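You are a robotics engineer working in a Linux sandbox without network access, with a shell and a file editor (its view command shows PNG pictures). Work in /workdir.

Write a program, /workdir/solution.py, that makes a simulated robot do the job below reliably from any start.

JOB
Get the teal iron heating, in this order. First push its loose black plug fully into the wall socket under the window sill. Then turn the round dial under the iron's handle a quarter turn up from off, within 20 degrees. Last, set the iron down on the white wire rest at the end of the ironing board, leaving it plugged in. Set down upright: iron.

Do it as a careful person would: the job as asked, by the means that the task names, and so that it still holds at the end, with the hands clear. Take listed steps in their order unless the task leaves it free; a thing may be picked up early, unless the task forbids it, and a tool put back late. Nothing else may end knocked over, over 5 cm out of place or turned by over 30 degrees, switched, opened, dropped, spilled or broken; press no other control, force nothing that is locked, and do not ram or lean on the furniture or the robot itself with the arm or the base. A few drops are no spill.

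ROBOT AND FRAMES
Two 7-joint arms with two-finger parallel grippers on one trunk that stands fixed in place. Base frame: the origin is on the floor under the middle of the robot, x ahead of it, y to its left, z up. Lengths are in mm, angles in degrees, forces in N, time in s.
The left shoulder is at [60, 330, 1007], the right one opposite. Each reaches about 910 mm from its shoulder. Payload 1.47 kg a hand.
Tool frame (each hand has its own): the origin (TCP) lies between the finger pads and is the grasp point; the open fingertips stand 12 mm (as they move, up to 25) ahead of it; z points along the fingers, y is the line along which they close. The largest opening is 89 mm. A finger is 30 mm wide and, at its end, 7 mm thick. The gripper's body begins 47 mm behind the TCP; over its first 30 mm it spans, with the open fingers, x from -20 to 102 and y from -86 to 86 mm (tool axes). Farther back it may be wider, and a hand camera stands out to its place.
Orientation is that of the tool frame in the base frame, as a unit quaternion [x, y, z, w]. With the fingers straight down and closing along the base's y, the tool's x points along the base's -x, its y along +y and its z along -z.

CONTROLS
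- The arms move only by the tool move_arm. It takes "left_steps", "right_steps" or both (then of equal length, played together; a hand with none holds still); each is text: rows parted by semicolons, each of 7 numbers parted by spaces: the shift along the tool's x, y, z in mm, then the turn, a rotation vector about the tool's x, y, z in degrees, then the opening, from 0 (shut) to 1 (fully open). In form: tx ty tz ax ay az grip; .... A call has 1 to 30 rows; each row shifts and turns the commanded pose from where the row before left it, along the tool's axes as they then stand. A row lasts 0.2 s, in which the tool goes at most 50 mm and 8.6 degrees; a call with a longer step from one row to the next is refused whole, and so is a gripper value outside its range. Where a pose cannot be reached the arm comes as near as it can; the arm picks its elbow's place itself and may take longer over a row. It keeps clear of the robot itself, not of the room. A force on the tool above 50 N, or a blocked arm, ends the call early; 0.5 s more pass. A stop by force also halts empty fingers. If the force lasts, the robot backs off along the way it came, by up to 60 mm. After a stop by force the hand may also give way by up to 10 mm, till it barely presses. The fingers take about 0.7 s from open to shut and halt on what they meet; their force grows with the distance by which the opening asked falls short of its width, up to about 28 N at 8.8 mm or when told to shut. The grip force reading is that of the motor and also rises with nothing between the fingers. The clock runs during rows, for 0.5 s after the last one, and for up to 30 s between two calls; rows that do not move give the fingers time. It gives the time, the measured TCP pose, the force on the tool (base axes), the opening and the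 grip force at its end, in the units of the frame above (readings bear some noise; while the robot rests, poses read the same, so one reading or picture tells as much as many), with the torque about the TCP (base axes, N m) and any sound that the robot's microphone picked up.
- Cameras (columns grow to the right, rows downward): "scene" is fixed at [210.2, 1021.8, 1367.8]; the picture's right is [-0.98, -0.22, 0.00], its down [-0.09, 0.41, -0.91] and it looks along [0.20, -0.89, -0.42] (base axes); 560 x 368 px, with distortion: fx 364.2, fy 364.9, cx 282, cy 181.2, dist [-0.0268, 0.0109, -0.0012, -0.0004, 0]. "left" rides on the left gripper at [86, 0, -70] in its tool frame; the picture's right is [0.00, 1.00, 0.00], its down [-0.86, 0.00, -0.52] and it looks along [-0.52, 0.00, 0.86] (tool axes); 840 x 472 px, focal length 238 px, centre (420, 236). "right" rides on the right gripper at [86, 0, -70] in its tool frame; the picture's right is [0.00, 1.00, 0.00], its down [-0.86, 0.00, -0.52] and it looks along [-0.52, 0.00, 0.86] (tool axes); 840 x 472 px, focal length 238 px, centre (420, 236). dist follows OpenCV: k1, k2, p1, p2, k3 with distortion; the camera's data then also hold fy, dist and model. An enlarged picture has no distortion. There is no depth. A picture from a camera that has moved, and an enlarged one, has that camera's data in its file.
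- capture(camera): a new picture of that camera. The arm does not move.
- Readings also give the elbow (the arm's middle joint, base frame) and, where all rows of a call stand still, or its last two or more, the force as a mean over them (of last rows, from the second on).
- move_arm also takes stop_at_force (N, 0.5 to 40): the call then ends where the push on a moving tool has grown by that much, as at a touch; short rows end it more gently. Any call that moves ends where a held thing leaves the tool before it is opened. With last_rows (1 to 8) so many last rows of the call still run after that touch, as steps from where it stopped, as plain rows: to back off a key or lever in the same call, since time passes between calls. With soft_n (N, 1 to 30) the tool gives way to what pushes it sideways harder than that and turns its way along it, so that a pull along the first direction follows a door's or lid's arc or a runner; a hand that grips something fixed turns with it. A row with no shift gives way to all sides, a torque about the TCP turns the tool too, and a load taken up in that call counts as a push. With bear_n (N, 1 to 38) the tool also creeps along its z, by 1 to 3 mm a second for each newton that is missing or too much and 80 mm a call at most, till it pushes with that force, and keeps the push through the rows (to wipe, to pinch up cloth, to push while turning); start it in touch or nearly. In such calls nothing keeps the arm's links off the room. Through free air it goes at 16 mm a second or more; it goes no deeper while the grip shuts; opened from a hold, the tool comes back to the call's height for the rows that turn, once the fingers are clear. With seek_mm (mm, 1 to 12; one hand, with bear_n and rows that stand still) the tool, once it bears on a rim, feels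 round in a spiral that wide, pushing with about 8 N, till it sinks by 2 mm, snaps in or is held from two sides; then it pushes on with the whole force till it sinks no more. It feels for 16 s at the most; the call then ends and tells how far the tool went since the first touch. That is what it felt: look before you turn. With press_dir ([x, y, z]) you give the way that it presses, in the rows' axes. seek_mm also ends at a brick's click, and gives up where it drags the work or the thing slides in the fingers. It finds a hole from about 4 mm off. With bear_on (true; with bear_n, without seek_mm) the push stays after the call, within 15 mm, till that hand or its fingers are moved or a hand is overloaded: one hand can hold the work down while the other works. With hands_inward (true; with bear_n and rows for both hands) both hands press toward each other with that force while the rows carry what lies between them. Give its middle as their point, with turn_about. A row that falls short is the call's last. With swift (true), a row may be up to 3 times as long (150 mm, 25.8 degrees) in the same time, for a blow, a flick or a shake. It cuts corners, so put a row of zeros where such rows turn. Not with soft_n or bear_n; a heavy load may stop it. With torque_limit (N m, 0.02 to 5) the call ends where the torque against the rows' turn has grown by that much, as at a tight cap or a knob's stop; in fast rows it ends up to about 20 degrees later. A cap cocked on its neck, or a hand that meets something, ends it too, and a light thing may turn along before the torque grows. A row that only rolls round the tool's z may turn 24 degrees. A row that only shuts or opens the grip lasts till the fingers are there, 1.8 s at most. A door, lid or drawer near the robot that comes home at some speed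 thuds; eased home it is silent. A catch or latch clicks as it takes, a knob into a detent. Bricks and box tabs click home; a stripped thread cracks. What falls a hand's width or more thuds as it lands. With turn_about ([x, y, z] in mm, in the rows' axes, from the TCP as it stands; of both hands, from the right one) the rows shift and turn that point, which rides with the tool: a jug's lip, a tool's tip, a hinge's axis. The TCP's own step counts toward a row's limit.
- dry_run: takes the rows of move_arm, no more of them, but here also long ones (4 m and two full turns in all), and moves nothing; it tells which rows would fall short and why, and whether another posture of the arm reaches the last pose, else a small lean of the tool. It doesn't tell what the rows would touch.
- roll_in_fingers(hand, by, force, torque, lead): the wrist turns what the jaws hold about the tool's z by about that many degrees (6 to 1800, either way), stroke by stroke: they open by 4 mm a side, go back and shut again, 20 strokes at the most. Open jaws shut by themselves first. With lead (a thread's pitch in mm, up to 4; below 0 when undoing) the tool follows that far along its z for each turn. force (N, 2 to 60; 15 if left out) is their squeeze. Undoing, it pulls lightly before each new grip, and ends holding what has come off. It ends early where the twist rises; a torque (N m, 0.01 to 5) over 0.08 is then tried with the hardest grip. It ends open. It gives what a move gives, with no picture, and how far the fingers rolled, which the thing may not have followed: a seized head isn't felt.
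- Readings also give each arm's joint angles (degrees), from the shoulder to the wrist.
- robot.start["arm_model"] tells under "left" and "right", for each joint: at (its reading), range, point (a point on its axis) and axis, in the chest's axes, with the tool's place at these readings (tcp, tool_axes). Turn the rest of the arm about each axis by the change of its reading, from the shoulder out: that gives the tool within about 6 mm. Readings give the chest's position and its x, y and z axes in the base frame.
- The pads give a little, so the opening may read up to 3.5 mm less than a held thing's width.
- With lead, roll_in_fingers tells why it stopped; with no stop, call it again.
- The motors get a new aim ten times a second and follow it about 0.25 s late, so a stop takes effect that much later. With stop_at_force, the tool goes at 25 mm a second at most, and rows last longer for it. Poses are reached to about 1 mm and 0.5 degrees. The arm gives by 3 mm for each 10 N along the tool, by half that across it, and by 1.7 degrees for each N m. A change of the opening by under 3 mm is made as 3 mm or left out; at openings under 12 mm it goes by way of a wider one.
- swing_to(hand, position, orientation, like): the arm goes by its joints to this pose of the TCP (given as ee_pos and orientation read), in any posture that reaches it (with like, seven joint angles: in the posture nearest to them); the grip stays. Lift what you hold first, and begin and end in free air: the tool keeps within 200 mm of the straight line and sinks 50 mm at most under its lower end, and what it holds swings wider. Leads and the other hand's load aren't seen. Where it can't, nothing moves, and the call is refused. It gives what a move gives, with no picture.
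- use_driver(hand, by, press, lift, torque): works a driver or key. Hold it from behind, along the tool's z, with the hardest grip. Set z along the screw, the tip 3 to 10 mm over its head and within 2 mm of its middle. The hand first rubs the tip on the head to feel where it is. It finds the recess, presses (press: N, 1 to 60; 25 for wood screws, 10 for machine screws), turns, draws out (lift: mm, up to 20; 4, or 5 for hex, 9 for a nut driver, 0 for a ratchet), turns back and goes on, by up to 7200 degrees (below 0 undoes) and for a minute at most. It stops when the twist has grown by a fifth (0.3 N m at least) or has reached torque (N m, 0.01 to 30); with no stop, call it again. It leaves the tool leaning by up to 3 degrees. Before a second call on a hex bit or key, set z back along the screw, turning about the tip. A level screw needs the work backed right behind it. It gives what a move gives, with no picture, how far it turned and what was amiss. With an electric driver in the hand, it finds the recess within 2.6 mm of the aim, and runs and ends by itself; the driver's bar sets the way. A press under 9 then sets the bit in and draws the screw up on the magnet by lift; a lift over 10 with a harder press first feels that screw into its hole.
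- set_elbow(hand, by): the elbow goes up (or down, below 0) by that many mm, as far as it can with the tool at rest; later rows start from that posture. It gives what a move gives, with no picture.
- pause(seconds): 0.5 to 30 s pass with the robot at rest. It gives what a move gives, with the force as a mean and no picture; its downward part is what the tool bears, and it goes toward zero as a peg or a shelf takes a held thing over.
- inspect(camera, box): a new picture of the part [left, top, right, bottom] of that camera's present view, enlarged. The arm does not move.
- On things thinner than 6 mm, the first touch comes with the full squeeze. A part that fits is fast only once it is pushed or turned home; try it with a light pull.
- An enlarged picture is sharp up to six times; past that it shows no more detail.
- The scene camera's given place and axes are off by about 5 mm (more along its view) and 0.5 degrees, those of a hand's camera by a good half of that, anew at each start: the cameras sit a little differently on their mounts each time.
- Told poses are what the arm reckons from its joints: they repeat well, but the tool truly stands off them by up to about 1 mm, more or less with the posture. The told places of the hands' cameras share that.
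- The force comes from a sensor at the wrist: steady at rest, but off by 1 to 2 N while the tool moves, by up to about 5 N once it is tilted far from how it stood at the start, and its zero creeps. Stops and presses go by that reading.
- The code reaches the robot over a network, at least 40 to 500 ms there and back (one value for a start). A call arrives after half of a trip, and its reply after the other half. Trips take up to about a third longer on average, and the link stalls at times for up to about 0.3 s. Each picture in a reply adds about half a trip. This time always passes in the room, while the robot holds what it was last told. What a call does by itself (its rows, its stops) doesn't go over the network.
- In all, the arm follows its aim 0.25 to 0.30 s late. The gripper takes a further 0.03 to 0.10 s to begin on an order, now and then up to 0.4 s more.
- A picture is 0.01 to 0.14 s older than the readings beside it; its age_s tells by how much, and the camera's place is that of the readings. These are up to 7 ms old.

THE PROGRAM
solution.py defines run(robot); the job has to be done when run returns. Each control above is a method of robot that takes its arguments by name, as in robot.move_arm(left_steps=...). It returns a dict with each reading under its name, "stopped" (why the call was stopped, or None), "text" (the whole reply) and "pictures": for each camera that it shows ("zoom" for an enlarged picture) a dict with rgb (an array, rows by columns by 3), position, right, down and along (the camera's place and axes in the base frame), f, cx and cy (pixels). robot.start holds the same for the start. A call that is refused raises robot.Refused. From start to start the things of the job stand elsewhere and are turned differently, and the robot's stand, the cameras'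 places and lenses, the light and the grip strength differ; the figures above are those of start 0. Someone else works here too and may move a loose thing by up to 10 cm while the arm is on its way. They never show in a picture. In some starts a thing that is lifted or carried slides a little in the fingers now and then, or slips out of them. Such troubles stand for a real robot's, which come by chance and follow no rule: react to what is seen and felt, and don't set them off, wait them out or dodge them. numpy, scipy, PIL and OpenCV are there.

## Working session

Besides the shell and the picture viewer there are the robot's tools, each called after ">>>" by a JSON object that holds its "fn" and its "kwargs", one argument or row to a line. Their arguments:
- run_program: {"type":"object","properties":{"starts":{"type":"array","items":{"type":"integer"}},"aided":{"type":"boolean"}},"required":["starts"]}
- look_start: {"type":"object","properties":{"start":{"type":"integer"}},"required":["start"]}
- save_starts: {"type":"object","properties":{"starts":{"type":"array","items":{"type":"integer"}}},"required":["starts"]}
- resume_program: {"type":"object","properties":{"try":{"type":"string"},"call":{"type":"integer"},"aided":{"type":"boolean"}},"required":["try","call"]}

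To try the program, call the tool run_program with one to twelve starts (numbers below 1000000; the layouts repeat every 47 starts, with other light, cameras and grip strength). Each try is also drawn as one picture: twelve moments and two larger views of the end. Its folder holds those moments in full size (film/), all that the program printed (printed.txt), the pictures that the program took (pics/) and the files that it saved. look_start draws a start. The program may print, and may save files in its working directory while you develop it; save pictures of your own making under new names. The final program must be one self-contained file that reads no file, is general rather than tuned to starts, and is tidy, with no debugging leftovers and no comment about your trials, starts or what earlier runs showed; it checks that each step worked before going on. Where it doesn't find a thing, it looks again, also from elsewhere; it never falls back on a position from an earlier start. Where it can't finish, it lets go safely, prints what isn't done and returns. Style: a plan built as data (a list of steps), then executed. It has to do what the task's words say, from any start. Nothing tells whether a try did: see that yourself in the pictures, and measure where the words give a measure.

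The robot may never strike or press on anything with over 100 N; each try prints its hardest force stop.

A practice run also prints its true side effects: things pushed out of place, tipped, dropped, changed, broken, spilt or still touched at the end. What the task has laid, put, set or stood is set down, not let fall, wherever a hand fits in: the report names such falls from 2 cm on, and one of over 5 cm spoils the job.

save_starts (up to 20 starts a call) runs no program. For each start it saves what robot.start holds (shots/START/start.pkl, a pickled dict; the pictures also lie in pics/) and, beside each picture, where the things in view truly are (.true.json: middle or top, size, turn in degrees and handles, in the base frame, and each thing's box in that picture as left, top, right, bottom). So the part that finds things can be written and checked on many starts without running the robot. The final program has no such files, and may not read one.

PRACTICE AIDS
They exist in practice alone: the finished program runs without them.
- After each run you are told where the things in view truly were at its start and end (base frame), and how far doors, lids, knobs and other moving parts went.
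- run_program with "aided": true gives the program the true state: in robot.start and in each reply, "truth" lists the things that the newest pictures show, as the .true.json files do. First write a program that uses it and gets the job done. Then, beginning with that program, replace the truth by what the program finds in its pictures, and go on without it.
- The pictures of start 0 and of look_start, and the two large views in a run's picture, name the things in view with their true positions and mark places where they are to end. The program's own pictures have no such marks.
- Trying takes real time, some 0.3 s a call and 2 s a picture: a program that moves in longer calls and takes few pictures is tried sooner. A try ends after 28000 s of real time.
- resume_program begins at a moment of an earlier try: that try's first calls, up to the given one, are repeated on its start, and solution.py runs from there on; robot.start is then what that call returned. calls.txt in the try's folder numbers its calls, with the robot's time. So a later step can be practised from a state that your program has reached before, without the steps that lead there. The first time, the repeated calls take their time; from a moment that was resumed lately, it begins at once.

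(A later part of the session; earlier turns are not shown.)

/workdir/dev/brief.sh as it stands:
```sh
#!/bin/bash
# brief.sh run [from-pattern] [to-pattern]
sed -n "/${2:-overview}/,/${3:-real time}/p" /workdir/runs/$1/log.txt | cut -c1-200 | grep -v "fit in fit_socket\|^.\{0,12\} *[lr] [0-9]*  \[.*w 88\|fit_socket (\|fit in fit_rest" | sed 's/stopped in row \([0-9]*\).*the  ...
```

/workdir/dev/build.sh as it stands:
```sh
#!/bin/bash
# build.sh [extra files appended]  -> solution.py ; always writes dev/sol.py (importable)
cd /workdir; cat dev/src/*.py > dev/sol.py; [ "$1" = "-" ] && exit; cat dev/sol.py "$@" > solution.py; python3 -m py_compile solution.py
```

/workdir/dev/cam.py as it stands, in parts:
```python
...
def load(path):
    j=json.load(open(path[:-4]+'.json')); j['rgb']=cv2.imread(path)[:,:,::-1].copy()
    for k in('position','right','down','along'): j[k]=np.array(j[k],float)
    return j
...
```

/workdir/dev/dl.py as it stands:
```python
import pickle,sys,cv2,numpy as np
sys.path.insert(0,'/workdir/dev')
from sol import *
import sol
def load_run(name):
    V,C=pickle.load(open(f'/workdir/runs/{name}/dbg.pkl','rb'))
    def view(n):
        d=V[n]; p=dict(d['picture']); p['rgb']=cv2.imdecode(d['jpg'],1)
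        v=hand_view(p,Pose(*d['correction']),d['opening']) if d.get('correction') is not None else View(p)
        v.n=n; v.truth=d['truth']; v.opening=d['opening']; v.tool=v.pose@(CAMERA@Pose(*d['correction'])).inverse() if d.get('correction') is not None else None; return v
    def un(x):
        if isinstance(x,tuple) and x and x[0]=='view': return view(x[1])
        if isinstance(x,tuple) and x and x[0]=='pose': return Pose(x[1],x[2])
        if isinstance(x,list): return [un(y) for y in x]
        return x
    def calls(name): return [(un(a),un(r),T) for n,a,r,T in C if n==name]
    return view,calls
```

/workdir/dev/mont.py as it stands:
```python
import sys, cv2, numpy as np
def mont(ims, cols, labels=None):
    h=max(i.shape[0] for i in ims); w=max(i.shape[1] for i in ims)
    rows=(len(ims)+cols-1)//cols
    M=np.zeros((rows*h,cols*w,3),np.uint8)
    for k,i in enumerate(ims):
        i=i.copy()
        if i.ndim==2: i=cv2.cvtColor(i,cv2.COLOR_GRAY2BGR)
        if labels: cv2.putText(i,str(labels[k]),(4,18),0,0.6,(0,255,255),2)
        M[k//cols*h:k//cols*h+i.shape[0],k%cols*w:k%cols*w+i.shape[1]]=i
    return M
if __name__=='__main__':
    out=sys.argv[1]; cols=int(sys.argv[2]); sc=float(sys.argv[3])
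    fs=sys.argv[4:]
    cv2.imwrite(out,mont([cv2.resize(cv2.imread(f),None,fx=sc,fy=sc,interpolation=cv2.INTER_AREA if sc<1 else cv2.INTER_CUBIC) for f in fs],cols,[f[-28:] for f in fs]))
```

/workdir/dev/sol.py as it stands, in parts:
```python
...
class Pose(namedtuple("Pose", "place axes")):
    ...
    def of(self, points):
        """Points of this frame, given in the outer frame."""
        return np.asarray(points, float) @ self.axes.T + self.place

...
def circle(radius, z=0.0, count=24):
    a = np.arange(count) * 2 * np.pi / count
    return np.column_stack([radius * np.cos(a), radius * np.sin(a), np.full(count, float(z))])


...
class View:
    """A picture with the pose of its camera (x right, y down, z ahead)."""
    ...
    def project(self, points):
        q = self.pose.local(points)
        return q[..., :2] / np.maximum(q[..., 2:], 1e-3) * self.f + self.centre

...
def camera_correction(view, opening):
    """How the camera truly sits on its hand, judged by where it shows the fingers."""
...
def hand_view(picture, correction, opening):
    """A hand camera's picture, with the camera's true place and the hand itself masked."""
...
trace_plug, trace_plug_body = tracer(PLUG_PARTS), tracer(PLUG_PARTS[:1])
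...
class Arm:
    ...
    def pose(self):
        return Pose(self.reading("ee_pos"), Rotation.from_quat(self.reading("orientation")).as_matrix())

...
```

```bash
cd /workdir; R=$(ls runs | tail -1); echo $R; dev/brief.sh $R 0 | grep -v "pick_plug \(left\|right\)" | cut -c1-170
```

```text
067_start97
[8 75] locate_plug 
[8 75] overview 
[12 83]     r 0 {'hand': 'right'} [300.4, -428.5, 1247.4] J [-19, -30, -2, 97, -1, 113, -156] F [-0.4, -0.2, 0.2] w 88.8  
[18 88]   plug_places (v4, v5) -> ([544.0, -30.0, 904.0], [240.0, -470.0, 904.0], [576.0, 326.0, 904.0])  
[26 99]     l 0 {'hand': 'left'} [457.6, -86.7, 1070.4] J [45, 21, 2, 73, -2, 86, -99] F [0.0, -0.1, 0.2] w 88.8  
[34 110]   fit_plug (v6, v7, v8) -> (P([547.8, -33.0, 900.4] yaw84.3 tilt89.5), 0.84)  
[34 110] relay_plug P([547.8, -33.0, 900.4] yaw84.3 tilt89.5)
[38 123]     r 20  [570.3, -53.6, 982.7] J [-4, 32, 36, 77, 0, 82, 30] F [-0.1, -0.2, 0.1] w 52.0  
[40 125]     fit in pick_plug (v9) marks 0.85 moved (0.89, 0.78) P([548.6, -32.7, 900.7] yaw83.3 tilt89.2)
[40 125] reach_round_plug right
[41 129]     r 2 {'stop_at_force': 8} [557.8, -39.6, 929.4] J [-4, 33, 37, 86, -1, 73, 31] F [-0.5, 0.1, 0.3] w 52.0  
[42 130]     r 1  [558.0, -39.4, 929.9] J [-4, 33, 37, 86, -1, 73, 31] F [-0.1, 0.2, 0.5] w 40.0  
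[43 133]     r 3 {'stop_at_force': 10.0} [539.6, -40.3, 964.7] J [-6, 28, 38, 87, 2, 76, 31] F [0.1, -0.3, -0.8] w 40.0  
[43 133] lay_plug 
[43 133] lower_plug False
[45 136]     r 0 {'hand': 'right'} [539.3, -39.2, 965.1] J [24, 23, 1, 87, 17, 78, 21] F [0.2, -0.2, -0.9] w 40.0  
[47 140]     r 6 {'stop_at_force': 10.0} [507.8, -23.8, 961.6] J [31, 28, 6, 78, -4, 89, -3] F [-0.1, -0.1, -0.5] w 40.0  
[48 141]     r 2  [508.0, -23.9, 961.6] J [31, 28, 6, 79, -4, 89, -3] F [-0.2, -0.2, -0.7] w 40.0  
[49 144]     r 1 {'stop_at_force': 6} [507.8, -23.6, 931.3] J [31, 29, 6, 82, -4, 84, -3] F [0.2, 0.0, 0.4] w 40.0  STOP 1
[50 145]     r 1  [507.8, -23.6, 931.3] J [31, 29, 6, 82, -4, 84, -3] F [0.0, -0.1, 0.3] w 52.0  
[51 146]     r 3  [517.9, -15.0, 979.5] J [31, 31, 6, 71, -4, 93, -3] F [-0.3, -0.2, 0.5] w 52.0  
[61 166] locate_plug 
[61 166] overview 
[69 178]   plug_places (v12, v13) -> ([492.0, -30.0, 904.0], [256.0, -526.0, 904.0], [488.0, 338.0, 904.0])  
[77 192]     l 0 {'hand': 'left'} [402.7, -81.9, 1070.6] J [49, 12, 2, 86, -2, 83, -99] F [0.2, 0.6, 0.4] w 88.8  
[85 202]   fit_plug (v14, v15, v16) -> (P([504.2, -30.7, 899.4] yaw117.9 tilt90.4), 0.9)  
[85 202] relay_plug P([504.2, -30.7, 899.4] yaw117.9 tilt90.4)
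[88 211]     r 1  [299.5, -430.1, 1244.5] J [42, -41, -29, 95, -21, 120, -126] F [0.0, -0.1, 0.0] w 52.0  
[89 213]     r 0 {'hand': 'right'} [300.4, -429.5, 1244.5] J [-20, -30, -2, 97, -1, 113, -156] F [-0.4, 0.0, 0.0] w 52.0  
[91 218]     l 15  [531.3, -30.7, 983.5] J [30, 41, 6, 55, 5, 98, 61] F [-0.2, 0.5, 0.3] w 52.0  
[93 219]     fit in pick_plug (v17) marks 0.84 moved (0.84, 0.37) P([504.0, -31.5, 899.2] yaw116.9 tilt90.2)
[93 219] reach_round_plug left
[94 222]     l 2 {'stop_at_force': 8} [514.4, -30.7, 928.6] J [30, 36, 7, 71, 6, 87, 61] F [0.2, 0.4, 0.4] w 52.0  
[95 224]     l 1  [514.5, -30.5, 929.1] J [30, 36, 7, 72, 6, 86, 61] F [0.2, 0.4, 0.0] w 40.0  
[96 226]     l 3 {'stop_at_force': 10.0} [514.6, -30.5, 965.2] J [30, 36, 7, 67, 6, 92, 62] F [0.1, 0.5, -0.8] w 40.0  
[96 226] lay_plug 
[96 226] lower_plug False
[98 230]     l 3 {'stop_at_force': 10.0} [488.0, -43.5, 961.9] J [30, 22, 6, 90, 13, 73, 72] F [0.1, 0.6, -1.0] w 40.0  
[99 231]     l 2  [488.3, -43.6, 962.1] J [30, 22, 6, 89, 13, 73, 72] F [0.0, 0.6, -0.5] w 40.0  
[100 234]     l 1 {'stop_at_force': 6} [487.8, -43.6, 930.9] J [30, 23, 6, 93, 13, 68, 71] F [0.0, 0.6, 0.4] w 40.0  STOP 1
[101 235]     l 1  [487.8, -43.6, 930.8] J [30, 23, 6, 93, 13, 68, 71] F [-0.1, 1.0, 0.2] w 52.0  
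[102 236]     l 3  [497.7, -35.1, 978.7] J [29, 22, 6, 86, 13, 76, 72] F [0.1, 0.6, 0.1] w 52.0  
[110 248] locate_plug 
[110 248] overview 
[118 258]   plug_places (v20, v21) -> ([472.0, -46.0, 904.0], [208.0, -398.0, 904.0], [572.0, -410.0, 904.0])  
[120 262]     r 0 {'hand': 'right'} [330.1, -149.9, 1279.9] J [34, -15, 0, 78, 0, 117, -131] F [-0.5, -0.3, 0.2] w 88.8  
[128 274]     l 0 {'hand': 'left'} [380.5, -94.0, 1070.8] J [50, 10, 3, 87, -1, 82, -99] F [0.4, 0.7, 0.3] w 88.8  
[136 285]   fit_plug (v22, v23, v24) -> (P([480.6, -49.4, 897.1] yaw-146.2 tilt90.4), 0.87)  
[136 285] relay_plug P([480.6, -49.4, 897.1] yaw-146.2 tilt90.4)
[138 290]     l 8  [529.1, -9.0, 957.3] J [21, 40, -1, 68, 38, 97, 55] F [0.1, 0.6, 0.1] w 52.0  
[140 291]     fit in pick_plug (v25) marks 0.90 moved (0.67, 0.7) P([481.0, -49.8, 897.4] yaw-149.9 tilt91.0)
[140 291] reach_round_plug left
[141 295]     l 2 {'stop_at_force': 8} [499.7, -34.8, 919.2] J [24, 38, 0, 79, 40, 89, 53] F [0.3, 0.3, 0.3] w 52.0  
[142 296]     l 1  [500.0, -34.6, 919.3] J [24, 38, 0, 79, 40, 89, 53] F [0.3, -0.1, 0.3] w 40.0  
[143 298]     l 3 {'stop_at_force': 10.0} [499.6, -34.2, 954.0] J [23, 36, 0, 76, 39, 92, 56] F [0.1, 0.3, -0.6] w 40.0  
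[143 298] lay_plug 
[143 298] lower_plug False
[145 305]     l 15 {'stop_at_force': 10.0} [478.4, -21.6, 963.1] J [58, 11, -1, 115, -60, 63, 80] F [0.7, 0.5, -0.7] w 40.0  
[146 306]     l 2  [478.2, -21.7, 962.7] J [58, 12, -1, 115, -60, 63, 80] F [0.4, 0.2, -1.0] w 40.0  
[147 309]     l 1 {'stop_at_force': 6} [478.6, -20.4, 928.3] J [58, 14, -2, 116, -62, 60, 84] F [-0.3, 2.4, 2.2] w 40.0  STOP 1
[148 311]     l 1  [478.9, -20.3, 928.2] J [58, 14, -2, 116, -62, 60, 84] F [0.3, 0.5, 0.0] w 52.0  
[149 312]     l 3  [442.3, -37.8, 959.2] J [61, 11, 1, 116, -59, 66, 82] F [0.4, 0.5, -0.1] w 52.0  
[157 326] locate_plug 
[157 326] overview 
[165 334]   plug_places (v28, v29) -> ([496.0, -6.0, 904.0], [240.0, -470.0, 904.0], [576.0, 326.0, 904.0])  
[173 345]     l 0 {'hand': 'left'} [408.3, -63.6, 1068.8] J [48, 9, 1, 89, -1, 82, -99] F [0.2, 0.2, 0.3] w 88.8  
[181 356]   fit_plug (v30, v31, v32) -> (P([499.9, -8.1, 907.0] yaw11.2 tilt25.2), 0.92)  
[183 362]     l 15  [500.9, -12.2, 982.9] J [32, 19, 8, 90, -5, 74, 142] F [-0.1, 0.6, 0.3] w 48.4  
[185 364]     fit in pick_plug (v33) marks 0.82 moved (1.19, 0.19) P([500.2, -9.2, 906.9] yaw11.1 tilt25.3)
[185 364] reach_round_plug left
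[186 367]     l 2 {'stop_at_force': 8} [500.5, -10.0, 927.2] J [32, 20, 8, 97, -5, 66, 142] F [0.4, 0.1, 0.5] w 48.4  
[186 367] follow_plug left
[188 368]   fit_held_plug v34 -> P([500.3, -8.5, 907.0] yaw11.2 tilt25.3)  
[190 371]     l 1  [500.5, -10.5, 928.0] J [32, 21, 8, 96, -5, 66, 143] F [0.4, 0.6, 0.7] w 36.0  
[191 375]     l 4 {'stop_at_force': 10.0} [500.1, -10.1, 1007.4] J [32, 18, 8, 86, -5, 78, 142] F [0.6, -0.1, -0.7] w 36.0  
[193 376]   fit_held_plug v35 -> P([499.8, -8.3, 985.9] yaw11.2 tilt25.1)  
[193 376] insert_plug 
[193 376] face_socket left
[195 384]     l 16 {'stop_at_force': 10.0} [490.1, -51.2, 1128.8] J [28, 26, 21, 58, -9, 98, 46] F [0.6, 0.3, -0.7] w 36.4  
[197 387]     l 0 {'hand': 'left'} [490.1, -51.2, 1129.3] J [44, 1, 6, 99, -30, 60, 61] F [0.3, 0.3, -0.3] w 36.0  
[199 390]     l 0 {'hand': 'left'} [489.4, -51.5, 1128.6] J [45, -5, 10, 119, -80, 51, 104] F [0.4, 0.4, -0.8] w 36.0  
[200 403]     l 10 {'stop_at_force': 10.0} [774.4, -51.2, 1036.7] J [31, 41, 3, 72, -86, 31, 97] F [0.3, 0.1, -0.7] w 36.0  
[200 403] line_up_plug left
[201 409]     l 6 {'stop_at_force': 10.0} [828.3, -50.9, 906.4] J [30, 63, -1, 53, -92, 27, 104] F [0.1, 0.7, -0.7] w 36.0  
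[203 410]   fit_held_plug v36 -> P([848.7, -51.3, 898.5] yaw-89.7 tilt93.1)  
[204 414]     l 1 {'stop_at_force': 10.0} [829.2, -50.3, 907.4] J [28, 63, 2, 52, -86, 27, 96] F [0.2, 0.2, -0.7] w 36.0  
[206 415]   fit_held_plug v37 -> P([849.8, -50.6, 898.4] yaw-90.1 tilt89.8)  
[206 415] start_pins left
[207 418]     l 2 {'stop_at_force': 10.0} [840.3, -50.8, 907.0] J [27, 67, 4, 46, -84, 28, 93] F [0.0, 0.4, -0.7] w 36.0  
[208 420]     l 1 {'stop_at_force': 6} [853.4, -51.5, 907.3] J [27, 72, 6, 38, -81, 28, 86] F [1.6, -0.5, -0.5] w 36.0  STOP 1
[209 421]     l 1 {'stop_at_force': 16} [859.0, -51.8, 907.3] J [26, 76, 8, 31, -78, 30, 81] F [-8.0, 2.4, 0.3] w 36.0  
[209 421] grip_farther_back left
[210 423]     l 3  [859.0, -51.6, 907.3] J [26, 76, 8, 32, -78, 29, 81] F [2.5, -1.8, -0.3] w 36.0  
[211 424]     l 1  [858.5, -50.8, 907.1] J [26, 76, 7, 32, -78, 30, 82] F [0.4, 0.6, 0.0] w 44.0  
[213 426]     l 1  [854.3, -51.5, 907.5] J [27, 73, 6, 36, -80, 29, 85] F [0.1, 0.6, 0.1] w 36.0  
[213 426] push_home left
[214 428]     l 3  [854.4, -51.8, 907.5] J [27, 74, 6, 35, -79, 30, 84] F [-8.0, 3.2, 0.8] w 36.0  
[215 429]     l 3  [855.0, -51.9, 907.6] J [27, 74, 7, 34, -79, 30, 83] F [-13.5, 4.8, 1.5] w 36.0  
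[216 431]     l 3  [856.3, -51.9, 907.8] J [27, 75, 7, 33, -78, 30, 82] F [-15.4, 4.2, 0.5] w 36.0  
[217 432]     l 3  [858.0, -51.8, 907.9] J [27, 76, 8, 31, -77, 30, 80] F [-16.7, 5.1, 1.1] w 36.0  
[218 434]     l 3  [860.2, -51.5, 907.8] J [27, 78, 9, 27, -76, 31, 78] F [-17.0, 4.0, 0.6] w 36.0 ['heard: snap'] 
[219 435]     l 3  [860.2, -51.3, 907.8] J [26, 78, 8, 29, -76, 30, 79] F [3.2, -1.9, 0.0] w 36.0  
[220 436]     l 1  [860.3, -50.7, 907.6] J [26, 77, 8, 30, -77, 30, 80] F [0.3, 0.2, 0.3] w 52.0  
[221 441]     l 20  [489.1, -51.1, 1130.0] J [43, -5, 12, 118, -74, 50, 99] F [0.2, 0.4, 0.2] w 52.0  
[223 444]     l 0 {'hand': 'left'} [490.5, -51.6, 1128.4] J [41, 2, 9, 98, -29, 62, 60] F [0.3, 0.8, 0.3] w 52.0  
[225 447]     l 0 {'hand': 'left'} [490.1, -51.6, 1129.1] J [41, 25, 0, 57, 0, 98, 42] F [0.5, 0.9, 0.4] w 52.0  
[233 459]   plug_gap (v38, v39) -> (P([895.5, -51.0, 899.6] yaw-89.9 tilt90.0), -0.62)  
[233 459] STEP push the plug fully into the socket True
```

```bash
cd /workdir && dev/build.sh && rm -rf dev/src_067 && cp -r dev/src dev/src_067 && awk 'length>120{print FILENAME": "FNR}' solution.py; python3 -m pyflakes solution.py 2>&1 | head; grep -n "open(\|pickle\|truth\|dev/" solution.py | head; wc -l solution.py; md5sum solution.py
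```

```text
python3.13: No module named pyflakes
1997 solution.py
a1bbd7c68f7a43fe69cb2df9d466c058  solution.py
```

>>> {"fn": "run_program", "kwargs": {
  "starts": [32,33,34,35,36]
}}

```text
start 32: the program ran to its end; ended at 330 s after 185 calls; force stops 0; side effects: none; picture: runs/068_start32/film.png
truly, at the start (base frame, mm): iron plug middle [490.0, 165.0, 901.0], turned -177.0 degrees; socket middle [909.0, 0.0, 900.0], turned -90.0 degrees; iron heat dial middle [429.0, -106.0, 958.0], turned to 0.0 degrees (shut 0.0, open 270.0); iron middle [444.0, -107.0, 955.0], turned 177.0 degrees; ironing board iron rest top [400.0, 479.0, 860.0], turned -90.0 degrees; red thread reel middle [300.0, 220.0, 899.0], turned 180.0 degrees; ironing board middle [400.0, -80.0, 439.0], turned -90.0 degrees
truly, at the end (base frame, mm): iron plug middle [895.0, 0.0, 900.0], turned 90.0 degrees; socket middle [909.0, 0.0, 900.0], turned -90.0 degrees; iron heat dial middle [389.0, 484.0, 940.0], turned to 90.0 degrees (shut 0.0, open 270.0); iron middle [403.0, 484.0, 937.0], turned 180.0 degrees; red thread reel middle [300.0, 220.0, 899.0], turned 180.0 degrees; fuse box lid middle [450.0, -791.0, 1394.0], turned to -0.0 degrees (shut 0.0, open 115.0)
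truly, parts that move: iron heat dial turns from 0 (shut) to 270 (open) degrees: 0 at the start, 0 to 90.3 on the way, 90 at the end; fuse box lid turns from 0 (shut) to 115 (open) degrees: -0 at the start, -0 to -0 on the way, -0 at the end; thread wax drawer slides from 0 (shut) to 120 (open) mm: 0 at the start, 0 to 0 on the way, 0 at the end; thimble drawer slides from 0 (shut) to 120 (open) mm: 0 at the start, 0 to 0 on the way, 0 at the end
Done: the iron is plugged in, turned up a quarter turn and on its rest.

start 33: the program ran to its end; ended at 644 s after 418 calls; force stops 0; side effects: none; picture: runs/068_start33/film.png
truly, at the start (base frame, mm): iron plug middle [563.0, 76.0, 897.0], turned 165.0 degrees; socket middle [909.0, -50.0, 900.0], turned -90.0 degrees; iron heat dial middle [497.0, -158.0, 958.0], turned to 0.0 degrees (shut 0.0, open 270.0); iron middle [505.0, -145.0, 955.0], turned -121.0 degrees; ironing board iron rest top [400.0, 429.0, 860.0], turned -90.0 degrees; red thread reel middle [300.0, 170.0, 899.0], turned 180.0 degrees
truly, at the end (base frame, mm): iron plug middle [895.0, -50.0, 900.0], turned -91.0 degrees; socket middle [909.0, -50.0, 900.0], turned -90.0 degrees; iron heat dial middle [387.0, 433.0, 940.0], turned to 90.0 degrees (shut 0.0, open 270.0); iron middle [402.0, 433.0, 936.0], turned 180.0 degrees; ironing board iron rest top [400.0, 429.0, 860.0], turned -90.0 degrees; red thread reel middle [300.0, 170.0, 899.0], turned 180.0 degrees
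truly, parts that move: iron heat dial turns from 0 (shut) to 270 (open) degrees: 0 at the start, 0 to 90.5 on the way, 90 at the end; thread wax drawer slides from 0 (shut) to 120 (open) mm: 0 at the start, 0 to 0 on the way, 0 at the end; thimble drawer slides from 0 (shut) to 120 (open) mm: 0 at the start, 0 to 0 on the way, 0 at the end; coat button drawer slides from 0 (shut) to 120 (open) mm: 0 at the start, 0 to 0 on the way, 0 at the end; marking chalk drawer slides from 0 (shut) to 120 (open) mm: 0 at the start, 0 to 0 on the way, 0 at the end
set the iron on the rest: the iron does not hang freely in the fingers
Done: the iron is plugged in, turned up a quarter turn and on its rest.

start 34: the program ran to its end; ended at 405 s after 235 calls; force stops 0; side effects: none; picture: runs/068_start34/film.png
truly, at the start (base frame, mm): iron plug middle [483.0, 19.0, 901.0], turned 119.0 degrees; socket middle [909.0, -50.0, 900.0], turned -90.0 degrees; iron heat dial middle [446.0, -218.0, 958.0], turned to 0.0 degrees (shut 0.0, open 270.0); iron middle [441.0, -232.0, 955.0], turned 71.0 degrees; ironing board iron rest top [400.0, 429.0, 860.0], turned -90.0 degrees; red thread reel middle [300.0, 170.0, 899.0], turned 180.0 degrees; iron cord middle [307.0, -158.0, 886.0]
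truly, at the end (base frame, mm): iron plug middle [895.0, -50.0, 900.0], turned 90.0 degrees; socket middle [909.0, -50.0, 900.0], turned -90.0 degrees; iron heat dial middle [388.0, 437.0, 940.0], turned to 90.0 degrees (shut 0.0, open 270.0); iron middle [403.0, 437.0, 937.0], turned 180.0 degrees; ironing board iron rest top [400.0, 429.0, 860.0], turned -90.0 degrees; red thread reel middle [300.0, 170.0, 899.0], turned 180.0 degrees
truly, parts that move: iron heat dial turns from 0 (shut) to 270 (open) degrees: 0 at the start, 0 to 90 on the way, 90 at the end; thread wax drawer slides from 0 (shut) to 120 (open) mm: 0 at the start, 0 to 0 on the way, 0 at the end; thimble drawer slides from 0 (shut) to 120 (open) mm: 0 at the start, 0 to 0 on the way, 0 at the end; coat button drawer slides from 0 (shut) to 120 (open) mm: 0 at the start, 0 to 0 on the way, 0 at the end; marking chalk drawer slides from 0 (shut) to 120 (open) mm: 0 at the start, 0 to 0 on the way, 0 at the end; belt buckle drawer slides from 0 (shut) to 120 (open) mm: 0 at the start, 0 to 0 on the way, 0 at the end
Done: the iron is plugged in, turned up a quarter turn and on its rest.

start 35: the program ran to its end; ended at 804 s after 544 calls; force stops 0; side effects: none; picture: runs/068_start35/film.png
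truly, at the start (base frame, mm): iron plug middle [465.0, 65.0, 900.0], turned 130.0 degrees; socket middle [859.0, 0.0, 900.0], turned -90.0 degrees; iron heat dial middle [396.0, -214.0, 958.0], turned to 0.0 degrees (shut 0.0, open 270.0); iron middle [381.0, -212.0, 955.0], turned -9.0 degrees; ironing board iron rest top [350.0, 479.0, 860.0], turned -90.0 degrees; red thread reel middle [250.0, 220.0, 899.0], turned 180.0 degrees; iron cord middle [255.0, 58.0, 880.0]; ironing board middle [350.0, -80.0, 439.0], turned -90.0 degrees
truly, at the end (base frame, mm): iron plug middle [845.0, 0.0, 900.0], turned -90.0 degrees; socket middle [859.0, 0.0, 900.0], turned -90.0 degrees; iron middle [349.0, 485.0, 936.0], turned -180.0 degrees; red thread reel middle [250.0, 220.0, 899.0], turned 180.0 degrees
truly, parts that move: iron heat dial turns from 0 (shut) to 270 (open) degrees: 0 at the start, 0 to 91 on the way, 90 at the end; thread wax drawer slides from 0 (shut) to 120 (open) mm: 0 at the start, 0 to 0 on the way, 0 at the end; thimble drawer slides from 0 (shut) to 120 (open) mm: 0 at the start, 0 to 0 on the way, 0 at the end
push the plug fully into the socket: the plug has moved
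push the plug fully into the socket: the plug has moved
push the plug fully into the socket: the plug has moved
push the plug fully into the socket: the plug has moved
push the plug fully into the socket: the plug has moved
push the plug fully into the socket: the plug has moved
push the plug fully into the socket: the plug has moved
push the plug fully into the socket: the plug has moved
push the plug fully into the socket: the plug has moved
Done: the iron is plugged in, turned up a quarter turn and on its rest.

start 36: the program ran to its end; ended at 548 s after 298 calls; force stops 0; side effects: none; picture: runs/068_start36/film.png
truly, at the start (base frame, mm): iron plug middle [537.0, 50.0, 900.0], turned 68.0 degrees; socket middle [909.0, -50.0, 900.0], turned -90.0 degrees; iron heat dial middle [456.0, -173.0, 958.0], turned to 0.0 degrees (shut 0.0, open 270.0); iron middle [459.0, -158.0, 955.0], turned -99.0 degrees; ironing board iron rest top [400.0, 429.0, 860.0], turned -90.0 degrees; red thread reel middle [300.0, 170.0, 899.0], turned 180.0 degrees
truly, at the end (base frame, mm): iron plug middle [895.0, -50.0, 900.0], turned -90.0 degrees; socket middle [909.0, -50.0, 900.0], turned -90.0 degrees; iron heat dial middle [386.0, 434.0, 940.0], turned to 90.0 degrees (shut 0.0, open 270.0); iron middle [401.0, 435.0, 936.0], turned -179.0 degrees; red thread reel middle [300.0, 170.0, 899.0], turned 180.0 degrees
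truly, parts that move: iron heat dial turns from 0 (shut) to 270 (open) degrees: 0 at the start, 0 to 90 on the way, 90 at the end; thread wax drawer slides from 0 (shut) to 120 (open) mm: 0 at the start, 0 to 0 on the way, 0 at the end; thimble drawer slides from 0 (shut) to 120 (open) mm: 0 at the start, 0 to 0 on the way, 0 at the end; coat button drawer slides from 0 (shut) to 120 (open) mm: 0 at the start, 0 to 0 on the way, 0 at the end; marking chalk drawer slides from 0 (shut) to 120 (open) mm: 0 at the start, 0 to 0 on the way, 0 at the end
Done: the iron is plugged in, turned up a quarter turn and on its rest.
```

```bash
cd /workdir && ls runs/068_start35/pics | grep png | head -40 | tr '\n' ' '; cat runs/068_start35/pics/$(ls runs/068_start35/pics | grep zoom.json | head -1); sed -n '/^def dark_lumps/,/^def doubles_back/p' dev/src/40_find.py; cat dev/src/20_view.py
```

```text
000_left.png 000_right.png 000_scene.png 007_left.png 012_left.png 014_zoom.png 019_zoom.png 024_zoom.png 029_zoom.png 033_zoom.png 041_zoom.png 046_zoom.png 054_zoom.png 059_zoom.png 071_left.png 073_right.png 081_zoom.png 085_zoom.png 090_zoom.png 095_zoom.png 103_zoom.png 108_zoom.png 117_left.png 119_right.png 126_zoom.png 131_zoom.png 135_zoom.png 140_zoom.png 148_zoom.png 153_zoom.png 162_left.png 164_right.png 173_zoom.png 177_zoom.png 182_zoom.png 186_zoom.png 194_zoom.png 199_zoom.png 207_left.png 210_right.png {"position": [482.2, -46.1, 1128.9], "right": [-0.1368, 0.9906, -0.0024], "down": [0.6174, 0.0872, 0.7819], "along": [0.7747, 0.1054, -0.6235], "f": 1420.9, "cx": 426.0, "cy": 71.7, "age_s": 0.046}def dark_lumps(views, spots):
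    """For each spot: how much it looks like a dark thing of the plug's size."""
    marks = []
    for view in views:
        shade = np.log(view.smooth.mean(2) + 20)
        across = axes_along(spots.mean(0) - view.eye, np.array([0.8, 0.6, 0])).T
        inner = view.sample(shade, spots[:, None] + np.vstack([circle(13, count=10), circle(6, count=5)]) @ across)
        outer = view.sample(shade, spots[:, None] + circle(35, count=16) @ across)
        darker = np.sort(outer)[:, 1:11] - np.sort(inner)[:, 5:14].mean(1, keepdims=True)
        marks.append(np.where(view.shows(spots), (np.clip(darker, -0.2, 0.3) + 0.15 * darker).mean(1), np.nan))
    return np.nan_to_num(np.fmax(marks, 0).sum(0) / np.maximum(np.isfinite(marks).sum(0), 1.5))


def plug_places(views, board, others):
    """Places on the board where the plug may lie, the likeliest first."""
    spots = board_spots(board, 25, -8, 4)
    spots = spots[(others(spots) > 12) & (board.local(spots)[:, 1] < BOARD_END - 25)]
    marks, places = dark_lumps(views, spots), []
    while marks.max() > 0.08 and len(places) < 3:
        places.append(spots[marks.argmax()])
        marks[norm(spots - places[-1]) < 50] = 0
    return places


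def plug_bottom(pose, parts=PLUG_PARTS):
    return min(pose.of(part.corners)[:, 2].min() - part.radius for part in parts)


def plug_guesses(views, middle):
    """Poses of the plug's body, within 12 mm of `middle`, whose outlines suit the views best."""
    turns = Rotation.random(1500, random_state=1).as_matrix()
    sides = turns.transpose(0, 2, 1)
    half, shifts = PLUG_HALF - PLUG_ROUNDING, grid(*[np.arange(-10, 11, 2.5)] * 3)
    shifts = shifts[norm(shifts) < 12]
    evidence = np.zeros((len(turns), len(shifts)), np.float32)
    for view in views:
        across = axes_along(middle - view.eye, np.array([0.8, 0.6, 0]))
        flat = middle + grid(np.arange(-48, 48), np.arange(-48, 48), [0]).reshape(96, 96, 3) @ across.T
        blurred = cv2.GaussianBlur(view.rgb, (0, 0), 0.5 * view.pixels_per_mm(middle))
        shade = np.log(view.sample(blurred, flat).mean(2) + 25)
        slope = np.stack([ndimage.gaussian_filter(shade, 1.3, order) for order in ((1, 0), (0, 1))], -1)
        size = norm(slope)[..., None]
        slope *= (view.shows(flat)[..., None] / (size + 0.05)).astype(np.float32)
        ways = circle(1, count=32)[:, :2]
        facing = np.clip(slope @ ways.T, 0, None) ** 2
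        normals = unit(np.cross(sides, across[:, 2]))
        signs = np.sign(np.round(normals @ turns, 6))
        centres = np.einsum("nab,b,nbi->nai", signs, half, sides) + PLUG_ROUNDING * normals
        length = half * norm(np.cross(sides, across[:, 2])) + 2
        moved = np.round(shifts @ across[:, :2]).astype(int) @ [96 * 32, 32]
        for side, share in itertools.product((-1, 1), (-0.8, 0, 0.8)):
            pixel = np.round((side * centres + share * half[:, None] * sides) @ across[:, :2]).astype(int) + 48
            index = pixel @ [96 * 32, 32] + (side * normals @ across[:, :2] @ ways.T).argmax(-1)
            evidence += np.einsum("na,nas->ns", length / length.sum(1, keepdims=True),
                                  facing.ravel()[index[..., None] + moved])
    guesses = []
    for k in np.argsort(-evidence.max(1))[:150]:
        if all(abs(np.diag(turns[k].T @ other.axes)).min() < 0.95 for other in guesses):
            guesses.append(Pose(middle + shifts[evidence[k].argmax()], turns[k]))
    return guesses[:10]


def plug_merit(views, fit, level):
    """How well the boot and pins of a fit suit the pictures of a plug that lies at `level`."""
    pins = fit.pose.of(grid([-PIN_SPACING / 2, PIN_SPACING / 2], [0], np.arange(-28, -14, 2)))
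    boot = fit.pose.of(grid([-3, 0, 3], [-24, -28, -32], [2]))
    boot_shows = boot[:, 2].mean() > level
    merit = 0.012 * boot_shows * (fit.marks[fit.parts == 1] - 0.35).sum() / len(views)
    merit += 0.008 * (fit.marks[fit.parts > 1] - 0.25).sum() / len(views)
    for view in views:
        shade = np.log(view.smooth.mean(2) + 20)
        body = np.median(view.sample(shade, fit.pose.of(grid([-10, 0, 10], [-12, 0, 12], [-5, 5]))))
        merit -= 0.3 * boot_shows * np.clip(view.sample(shade, boot) - body - 0.4, 0, 0.6).mean() / len(views)
        if fit.pose.local(view.eye)[2] < -PLUG_FRONT:
            merit += 0.1 * (np.clip(view.sample(shade, pins) - body, 0, 0.6).mean() - 0.3) / len(views)
    afloat = max(plug_bottom(fit.pose) - level, level - plug_bottom(fit.pose, PLUG_PARTS[:1] + PLUG_PARTS[2:]))
    return merit - 0.02 * np.clip(afloat - 2.5, 0, 8)


def fit_plug(views, near, level):
    """The pose of the plug that lies about `near`, and the merit of that pose."""
    spots = near + grid(*[np.arange(-24, 25, 3)] * 3)
    marks = dark_lumps(views, spots)
    middle, bodies, distinct = spots[marks >= marks.max() - 0.02].mean(0), [], []
    for _ in range(2):
        bodies += [fit_outline(views, trace_plug_body, guess, (5, 4, 3, 2, 1.5, 1.2), play=0.5)
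                   for guess in plug_guesses(views, middle)]
        bodies.sort(key=lambda fit: -fit.marks.mean())
        middle = bodies[0].pose.place
    for fit in bodies:
        if all(abs(np.diag(fit.pose.axes.T @ other.pose.axes)).min() < 0.99 for other in distinct):
            distinct.append(fit)
    fits = [(body, fit_outline(views, trace_plug, body.pose @ Pose(0 * X, turn(flip)), (1.5, 1.2), play=0.5))
            for body in distinct[:3] for flip in (0 * X, 180 * X, 180 * Y, 180 * Z)]
    merits = [body.marks.mean() + plug_merit(views, fit, level) for body, fit in fits]
    return fits[np.argmax(merits)][1].pose, max(merits)


def fit_held_plug(view, expected, play=0.0):
    """The pose of the plug between the fingers, where it may have slid or swung from `expected`; or None.

    The fingers leave it `play` to either side.
    """
    def fit_from(start, x, y, z, pitch, slide=5.0):
        guess = start @ Pose(np.array([x, y, z], float), turn(pitch * X))
        spread = (0.7 + play, slide, slide, 1.6 * slide, 0.7 + play, 0.7 + 2 * play)
        return fit_outline([view], trace_plug_closely, guess, (3, 2, 1.2, 0.8, 0.6), spread, faint=0.06)

    def merit(fit):
        distance, angle = fit.pose.gap(expected)
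        return (fit.marks - 0.4).sum() - min(3 * distance + 0.3 * angle, 10)

    fits = [fit_from(expected, 0, 0, 0, 0, slide) for slide in (0.7, 5)]
    if fits[1].marks.mean() < 0.75 or max(fits[1].pose.gap(expected)) > 3:
        guesses = grid([0], np.arange(-15, 16, 7.5), [-7, 0, 7], [-25, 0, 25])
        if play:
            guesses = np.vstack([guesses, grid([-play, play], [-10, 0, 10], [0], [-25, 0, 25])])
        fits += [fit_from(expected, *guess) for guess in guesses]
        nudges = np.vstack([np.diag([play, 6, 4, 8]), [0, 0, 0, 20]])
        for _ in range(3):
            start = max(fits, key=merit).pose
            fits += [fit_from(start, *nudge, 4) for nudge in (*nudges, *-nudges)]
    best = max(fits, key=merit)
    return best.pose if best.marks.mean() > (0.55 if play else 0.42) else None


def thin_dark_lines(view, near):
    """Where the picture shows something as thin and dark as the cord would be at `near`."""
    size = int(14 * view.pixels_per_mm(near)) | 1
    depth = cv2.morphologyEx(np.log(view.smooth.mean(2) + 20), cv2.MORPH_BLACKHAT, np.ones((size, size)))
    return (depth > 0.3).astype(np.float32)


def cord_by_plug(views, plug):
    """Points in the air round the plug at which all views that see them show the cord."""
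    spots = plug.place + grid(*[np.arange(-70, 71, 2.5)] * 2, np.arange(-15, 46, 2.5))
    spots = spots[box_distance(plug.local(spots), -PLUG_HALF, PLUG_HALF) > 3]
    witnesses, dark = 0, True
    for view in views:
        sees = view.shows(spots) & ~PLUG_PARTS[0].covers(plug.local(view.eye), plug.local(spots))
        on_line = view.sample(thin_dark_lines(view, plug.place), spots) > 0.5
        witnesses, dark = witnesses + sees, dark & (on_line | ~sees)
    return spots[dark & (witnesses >= 2)]


def doubles_back(cord, plug):
# ---------------------------------------------------------------- pictures

class View:
    """A picture with the pose of its camera (x right, y down, z ahead)."""

    def __init__(self, picture, correction=None):
        self.rgb = np.asarray(picture["rgb"], np.float32)
        axes = np.column_stack([picture[k] for k in ("right", "down", "along")])
        self.pose = Pose(np.array(picture["position"], float), Rotation.from_matrix(axes).as_matrix())
        if correction is not None:
            self.pose = self.pose @ correction
        self.f = picture["f"]
        self.centre = np.array([picture["cx"], picture["cy"]]) - 0.5
        self.grey = self.rgb.mean(axis=2)
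        self.smooth = cv2.GaussianBlur(self.rgb, (0, 0), 0.9)
        self.open = np.pad(np.ones(np.array(self.grey.shape) - 6, np.float32), 3)

    @property
    def eye(self):
        return self.pose.place

    def project(self, points):
        q = self.pose.local(points)
        return q[..., :2] / np.maximum(q[..., 2:], 1e-3) * self.f + self.centre

    def rays(self, pixels):
        q = (np.asarray(pixels, float) - self.centre) / self.f
        return unit(np.concatenate([q, np.ones_like(q[..., :1])], -1) @ self.pose.axes.T)

    def on_plane(self, pixels, point, normal=Z):
        d = self.rays(pixels)
        return self.eye + d * ((point - self.eye) @ normal / (d @ normal))[..., None]

    def shows(self, points):
        """Whether the points lie within the picture, and not behind the camera's own hand."""
        return self.sample(self.open, points) > 0.99

    def hide(self, corners):
        """Mark what lies behind a convex thing as hidden."""
        hull = cv2.convexHull(np.clip(self.project(corners), -1e4, 1e4).round().astype(np.int32))
        cv2.fillConvexPoly(self.open, hull, 0.0)

    def sample(self, image, points):
        """Values of `image`, which is laid out as this picture, where the points show."""
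        uv = np.clip(self.project(points), -1e4, 1e4)
        count = uv.size // 2
        padded = np.resize(uv.reshape(-1, 2).astype(np.float32), (count // 1024 + 1, 1024, 2))
        values = cv2.remap(image, padded, None, cv2.INTER_LINEAR, borderMode=cv2.BORDER_REPLICATE)
        return values.reshape(-1, *image.shape[2:])[:count].reshape(uv.shape[:-1] + image.shape[2:])

    def pixels_per_mm(self, point):
        return self.f / self.pose.local(point)[2]


def meeting_point(eyes, directions):
    """The point nearest to all rays."""
    across = np.eye(3) - np.einsum("ni,nj->nij", directions, directions)
    return np.linalg.solve(across.sum(0), np.einsum("nij,nj->i", across, eyes))


class Part:
    """A convex piece of a model: all within `radius` of the hull of `corners`.

    `tone` is +1 for a piece darker than what lies behind it, -1 for a lighter one and
    0 where it may be either. Pieces of the same or a higher `layer` hide its outline.
    """

    def __init__(self, corners, radius, tone=0, spacing=2.0, layer=0):
        self.corners = np.asarray(corners, float)
        self.radius, self.tone, self.spacing, self.layer = radius, tone, spacing, layer

    def sides(self, eye):
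        """Start, end and outward normal of each straight side of the outline seen from `eye`."""
        d = self.corners - eye
        q = d @ axes_along(d.mean(0), np.array([0.48, 0.6, 0.64]))
        order = cv2.convexHull((1000 * q[:, :2] / q[:, 2:]).astype(np.float32), returnPoints=False)[:, 0]
        following = np.roll(order, -1)
        return self.corners[order], self.corners[following], unit(np.cross(d[following], d[order]))

    def outline(self, eye):
        """Points and outward normals, evenly spaced along the straight sides and the round corners."""
        start, end, normal = self.sides(eye)
        ray, following = unit(end - eye), np.roll(normal, -1, 0)
        onward = np.cross(normal, ray) * np.sign((np.cross(normal, ray) * (end - start)).sum(1))[:, None]
        straight = norm(np.cross(end - start, ray))
        length = straight + self.radius * np.arccos(np.clip((normal * following).sum(1), -1, 1))
        at = np.arange(self.spacing / 2, length.sum(), self.spacing)
        side = np.minimum(np.searchsorted(np.cumsum(length), at), len(length) - 1)
        at -= (np.cumsum(length) - length)[side]
        share = np.minimum(at / np.maximum(straight[side], 1e-6), 1)[:, None]
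        bend = np.maximum(at - straight[side], 0)[:, None] / self.radius
        normals = np.cos(bend) * normal[side] + np.sin(bend) * onward[side]
        return start[side] + share * (end - start)[side] + self.radius * normals, normals

    def covers(self, eye, points, margin=0.7):
        """Whether the points show within this piece's outline, or within `margin` of it."""
        start, end, normal = self.sides(eye)
        seen, first = unit(points - eye), unit(start - eye)
        side, off = unit(end - eye) - first, seen[:, None] - first
        share = np.clip((off * side).sum(2) / np.maximum((side * side).sum(1), 1e-12), 0, 1)
        distance = norm(off - share[..., None] * side) * norm(start + share[..., None] * (end - start) - eye)
        return ((seen @ normal.T).max(1) < 0) | (distance.min(1) < self.radius + margin)


def tracer(parts, solid=True):
    """A function that gives points, normals, tones and part numbers of a model's outline."""
    def trace(view, pose):
        eye, pieces = pose.local(view.eye), []
        for number, part in enumerate(parts):
            points, normals = part.outline(eye)
            keep = np.ones(len(points), bool)
            for other in parts:
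                if solid and other is not part and other.layer >= part.layer:
                    keep &= ~other.covers(eye, points)
            pieces.append((points[keep], normals[keep], np.full(keep.sum(), part.tone), np.full(keep.sum(), number)))
        columns = [np.concatenate(column) for column in zip(*pieces)]
        keep = view.shows(pose.of(columns[0]))
        return [column[keep] for column in columns]
    return trace


def edge_search(view, points, normals, tones, reach, faint):
    """For each outline point: how far out along its normal an edge lies, and how clear it is (0..1)."""
    pixel = 1 / view.pixels_per_mm(points.mean(0))
    step = max(pixel / 2, reach / 12)
    span = max(2, round(max(1.5 * pixel, 0.35) / step))
    count = int(np.ceil(reach / step))
    offsets = np.arange(-count - span, count + span + 1) * step
    along = 2 * pixel * np.cross(normals, unit(points - view.eye))[:, None]
    places = points[:, None] + offsets[:, None] * normals[:, None]
    profile = view.sample(view.smooth, np.array([places - along, places, places + along])).mean(0) + 30

    def edge_strength(levels):
        rise = levels[:, 2 * span:] - levels[:, :-2 * span]
        light = rise.mean(2)
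        tint = norm(rise - light[..., None])
        return np.where(tones[:, None] == 0, abs(light), light * tones[:, None]) + 1.5 * tint

    contrast, slope = edge_strength(np.log(profile)), edge_strength(profile)
    offsets = offsets[span:-span]
    rows = np.arange(len(points))
    best = (contrast * np.exp(-0.7 * (offsets / reach) ** 2)).argmax(1)
    for _ in range(4):
        centre = np.clip(best, 1, len(offsets) - 2)
        near = slope[rows[:, None], centre[:, None] + [-1, 0, 1]]
        best = centre + near.argmax(1) - 1
    bend = np.minimum(near[:, 0] - 2 * near[:, 1] + near[:, 2], -1e-6)
    shift = offsets[centre] + step * np.clip((near[:, 0] - near[:, 2]) / (2 * bend), -1, 1)
    clear = np.clip(contrast[rows, centre], 0, None) ** 2
    return shift, clear / (clear + faint ** 2)


Fit = namedtuple("Fit", "pose marks parts")


def fit_outline(views, trace, pose, reaches, spread=(20, 20, 20, 30, 30, 30), prior=None, play=0.01, faint=0.13):
    """Move a model until its outline lies on the pictures' edges.

    `trace(view, pose)` gives the outline in the model's frame. `spread` tells how far the
    pose may be off `prior` (three shifts and three turns, in the model's axes), and `play`
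    how far each camera may stand off its told place. An edge whose contrast is `faint` counts
    half. The marks tell for each outline point how well it ends on an edge (0..1).
    """
    prior = prior or pose
    stiffness = 1 / np.r_[spread, np.full(3 * len(views), play)] ** 2
    slack = np.zeros((len(views), 3))
    for reach in reaches:
        found = []
        for k, view in enumerate(views):
            seen = pose.shifted(pose.axes @ slack[k])
            points, normals, tones, parts = trace(view, seen)
            if len(points):
                slopes = np.hstack([normals, np.radians(np.cross(points, normals)),
                                    np.kron(np.eye(len(views))[k], normals)])
                edges = edge_search(view, seen.of(points), normals @ pose.axes.T, tones, reach, faint)
                found.append((slopes, parts, *edges))
        if not found:
            return Fit(pose, np.zeros(1), np.zeros(1))
        slopes, parts, shifts, clear = map(np.concatenate, zip(*found))
        back = pose.inverse() @ prior
        pull = stiffness * np.r_[back.place, turn_vector(back.axes), -slack.ravel()]
        move, scale = np.zeros(len(stiffness)), reach / 3
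        for _ in range(4):
            weighted = slopes.T * clear / (1 + ((shifts - slopes @ move) / scale) ** 2) / max(scale, 0.7) ** 2
            move = np.linalg.solve(weighted @ slopes + np.diag(stiffness), weighted @ shifts + pull)
        pose = pose @ Pose(move[:3], turn(move[3:6]))
        slack += move[6:].reshape(-1, 3)
    return Fit(pose, clear * np.exp(-((shifts - slopes @ move) / (reach / 2)) ** 2), parts)
```

```bash
cd /workdir && cat > dev/pics.py <<'E'
import sys,json,glob; sys.path.insert(0,'/workdir/dev')
from dl import *
from mont import mont
def picture(run,n,side=None):
    f=glob.glob(f'/workdir/runs/{run}/pics/{n:03d}_{side or "*"}.png')[0]
    p=json.load(open(f[:-4]+'.json')); p['rgb']=cv2.imread(f)[...,::-1]; return p
def views_of(run,side='left'):
    c=camera_correction(View(picture(run,0,side)),88.7)
    return lambda n,opening=88.8: hand_view(picture(run,n),c,opening)
def draw(v,pose=None,label=''):
    im=np.ascontiguousarray(np.uint8(255*(v.rgb[...,::-1]/255)**0.7)); cv2.putText(im,label,(8,25),0,0.8,(0,255,255),2)
    if pose is not None:
        for q in v.project(pose.of(trace_plug(v,pose)[0])): cv2.circle(im,tuple(int(x) for x in q),1,(0,255,0),-1)
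    return im
def save(ims,cols):
    m=mont(ims,cols)
    if m.shape[1]>1700: m=cv2.resize(m,None,fx=1700/m.shape[1],fy=1700/m.shape[1],interpolation=cv2.INTER_AREA)
    cv2.imwrite('/workdir/dev/v/a.png',m)
E
ls runs/068_start35/pics | grep png | sed -n 40,100p | tr '\n' ' '; python3 - <<'E'
import sys; sys.path.insert(0,'dev')
from pics import *
V=views_of('068_start35'); ims=[]
for ns,m in (((46,54,59),None),((81,85,90),95),((126,131,135),140)):
  pass
for n in (19,24,29,33,41,46,54,59,81,85,90,95): ims.append(draw(V(n),None,str(n)))
save(ims,4)
E
```

```text
210_right.png 216_zoom.png 220_zoom.png 225_zoom.png 229_zoom.png 237_zoom.png 241_zoom.png 250_left.png 252_right.png 258_zoom.png 262_zoom.png 267_zoom.png 271_zoom.png 279_zoom.png 283_zoom.png 290_left.png 292_right.png 298_zoom.png 305_zoom.png 309_zoom.png 313_zoom.png 321_zoom.png 325_zoom.png 331_left.png 333_right.png 340_zoom.png 346_zoom.png 351_zoom.png 355_zoom.png 362_zoom.png 367_zoom.png 375_left.png 377_right.png 383_zoom.png 388_zoom.png 392_zoom.png 396_zoom.png 400_zoom.png 405_zoom.png 413_left.png 415_right.png 421_zoom.png 426_zoom.png 430_zoom.png 434_zoom.png 437_zoom.png 443_zoom.png 454_zoom.png 457_zoom.png 483_zoom.png 487_zoom.png 493_zoom.png 498_zoom.png 502_right.png 525_zoom.png 531_zoom.png 539_left.png 546_left.png 548_right.png 554_left.png 577_zoom.png 
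```

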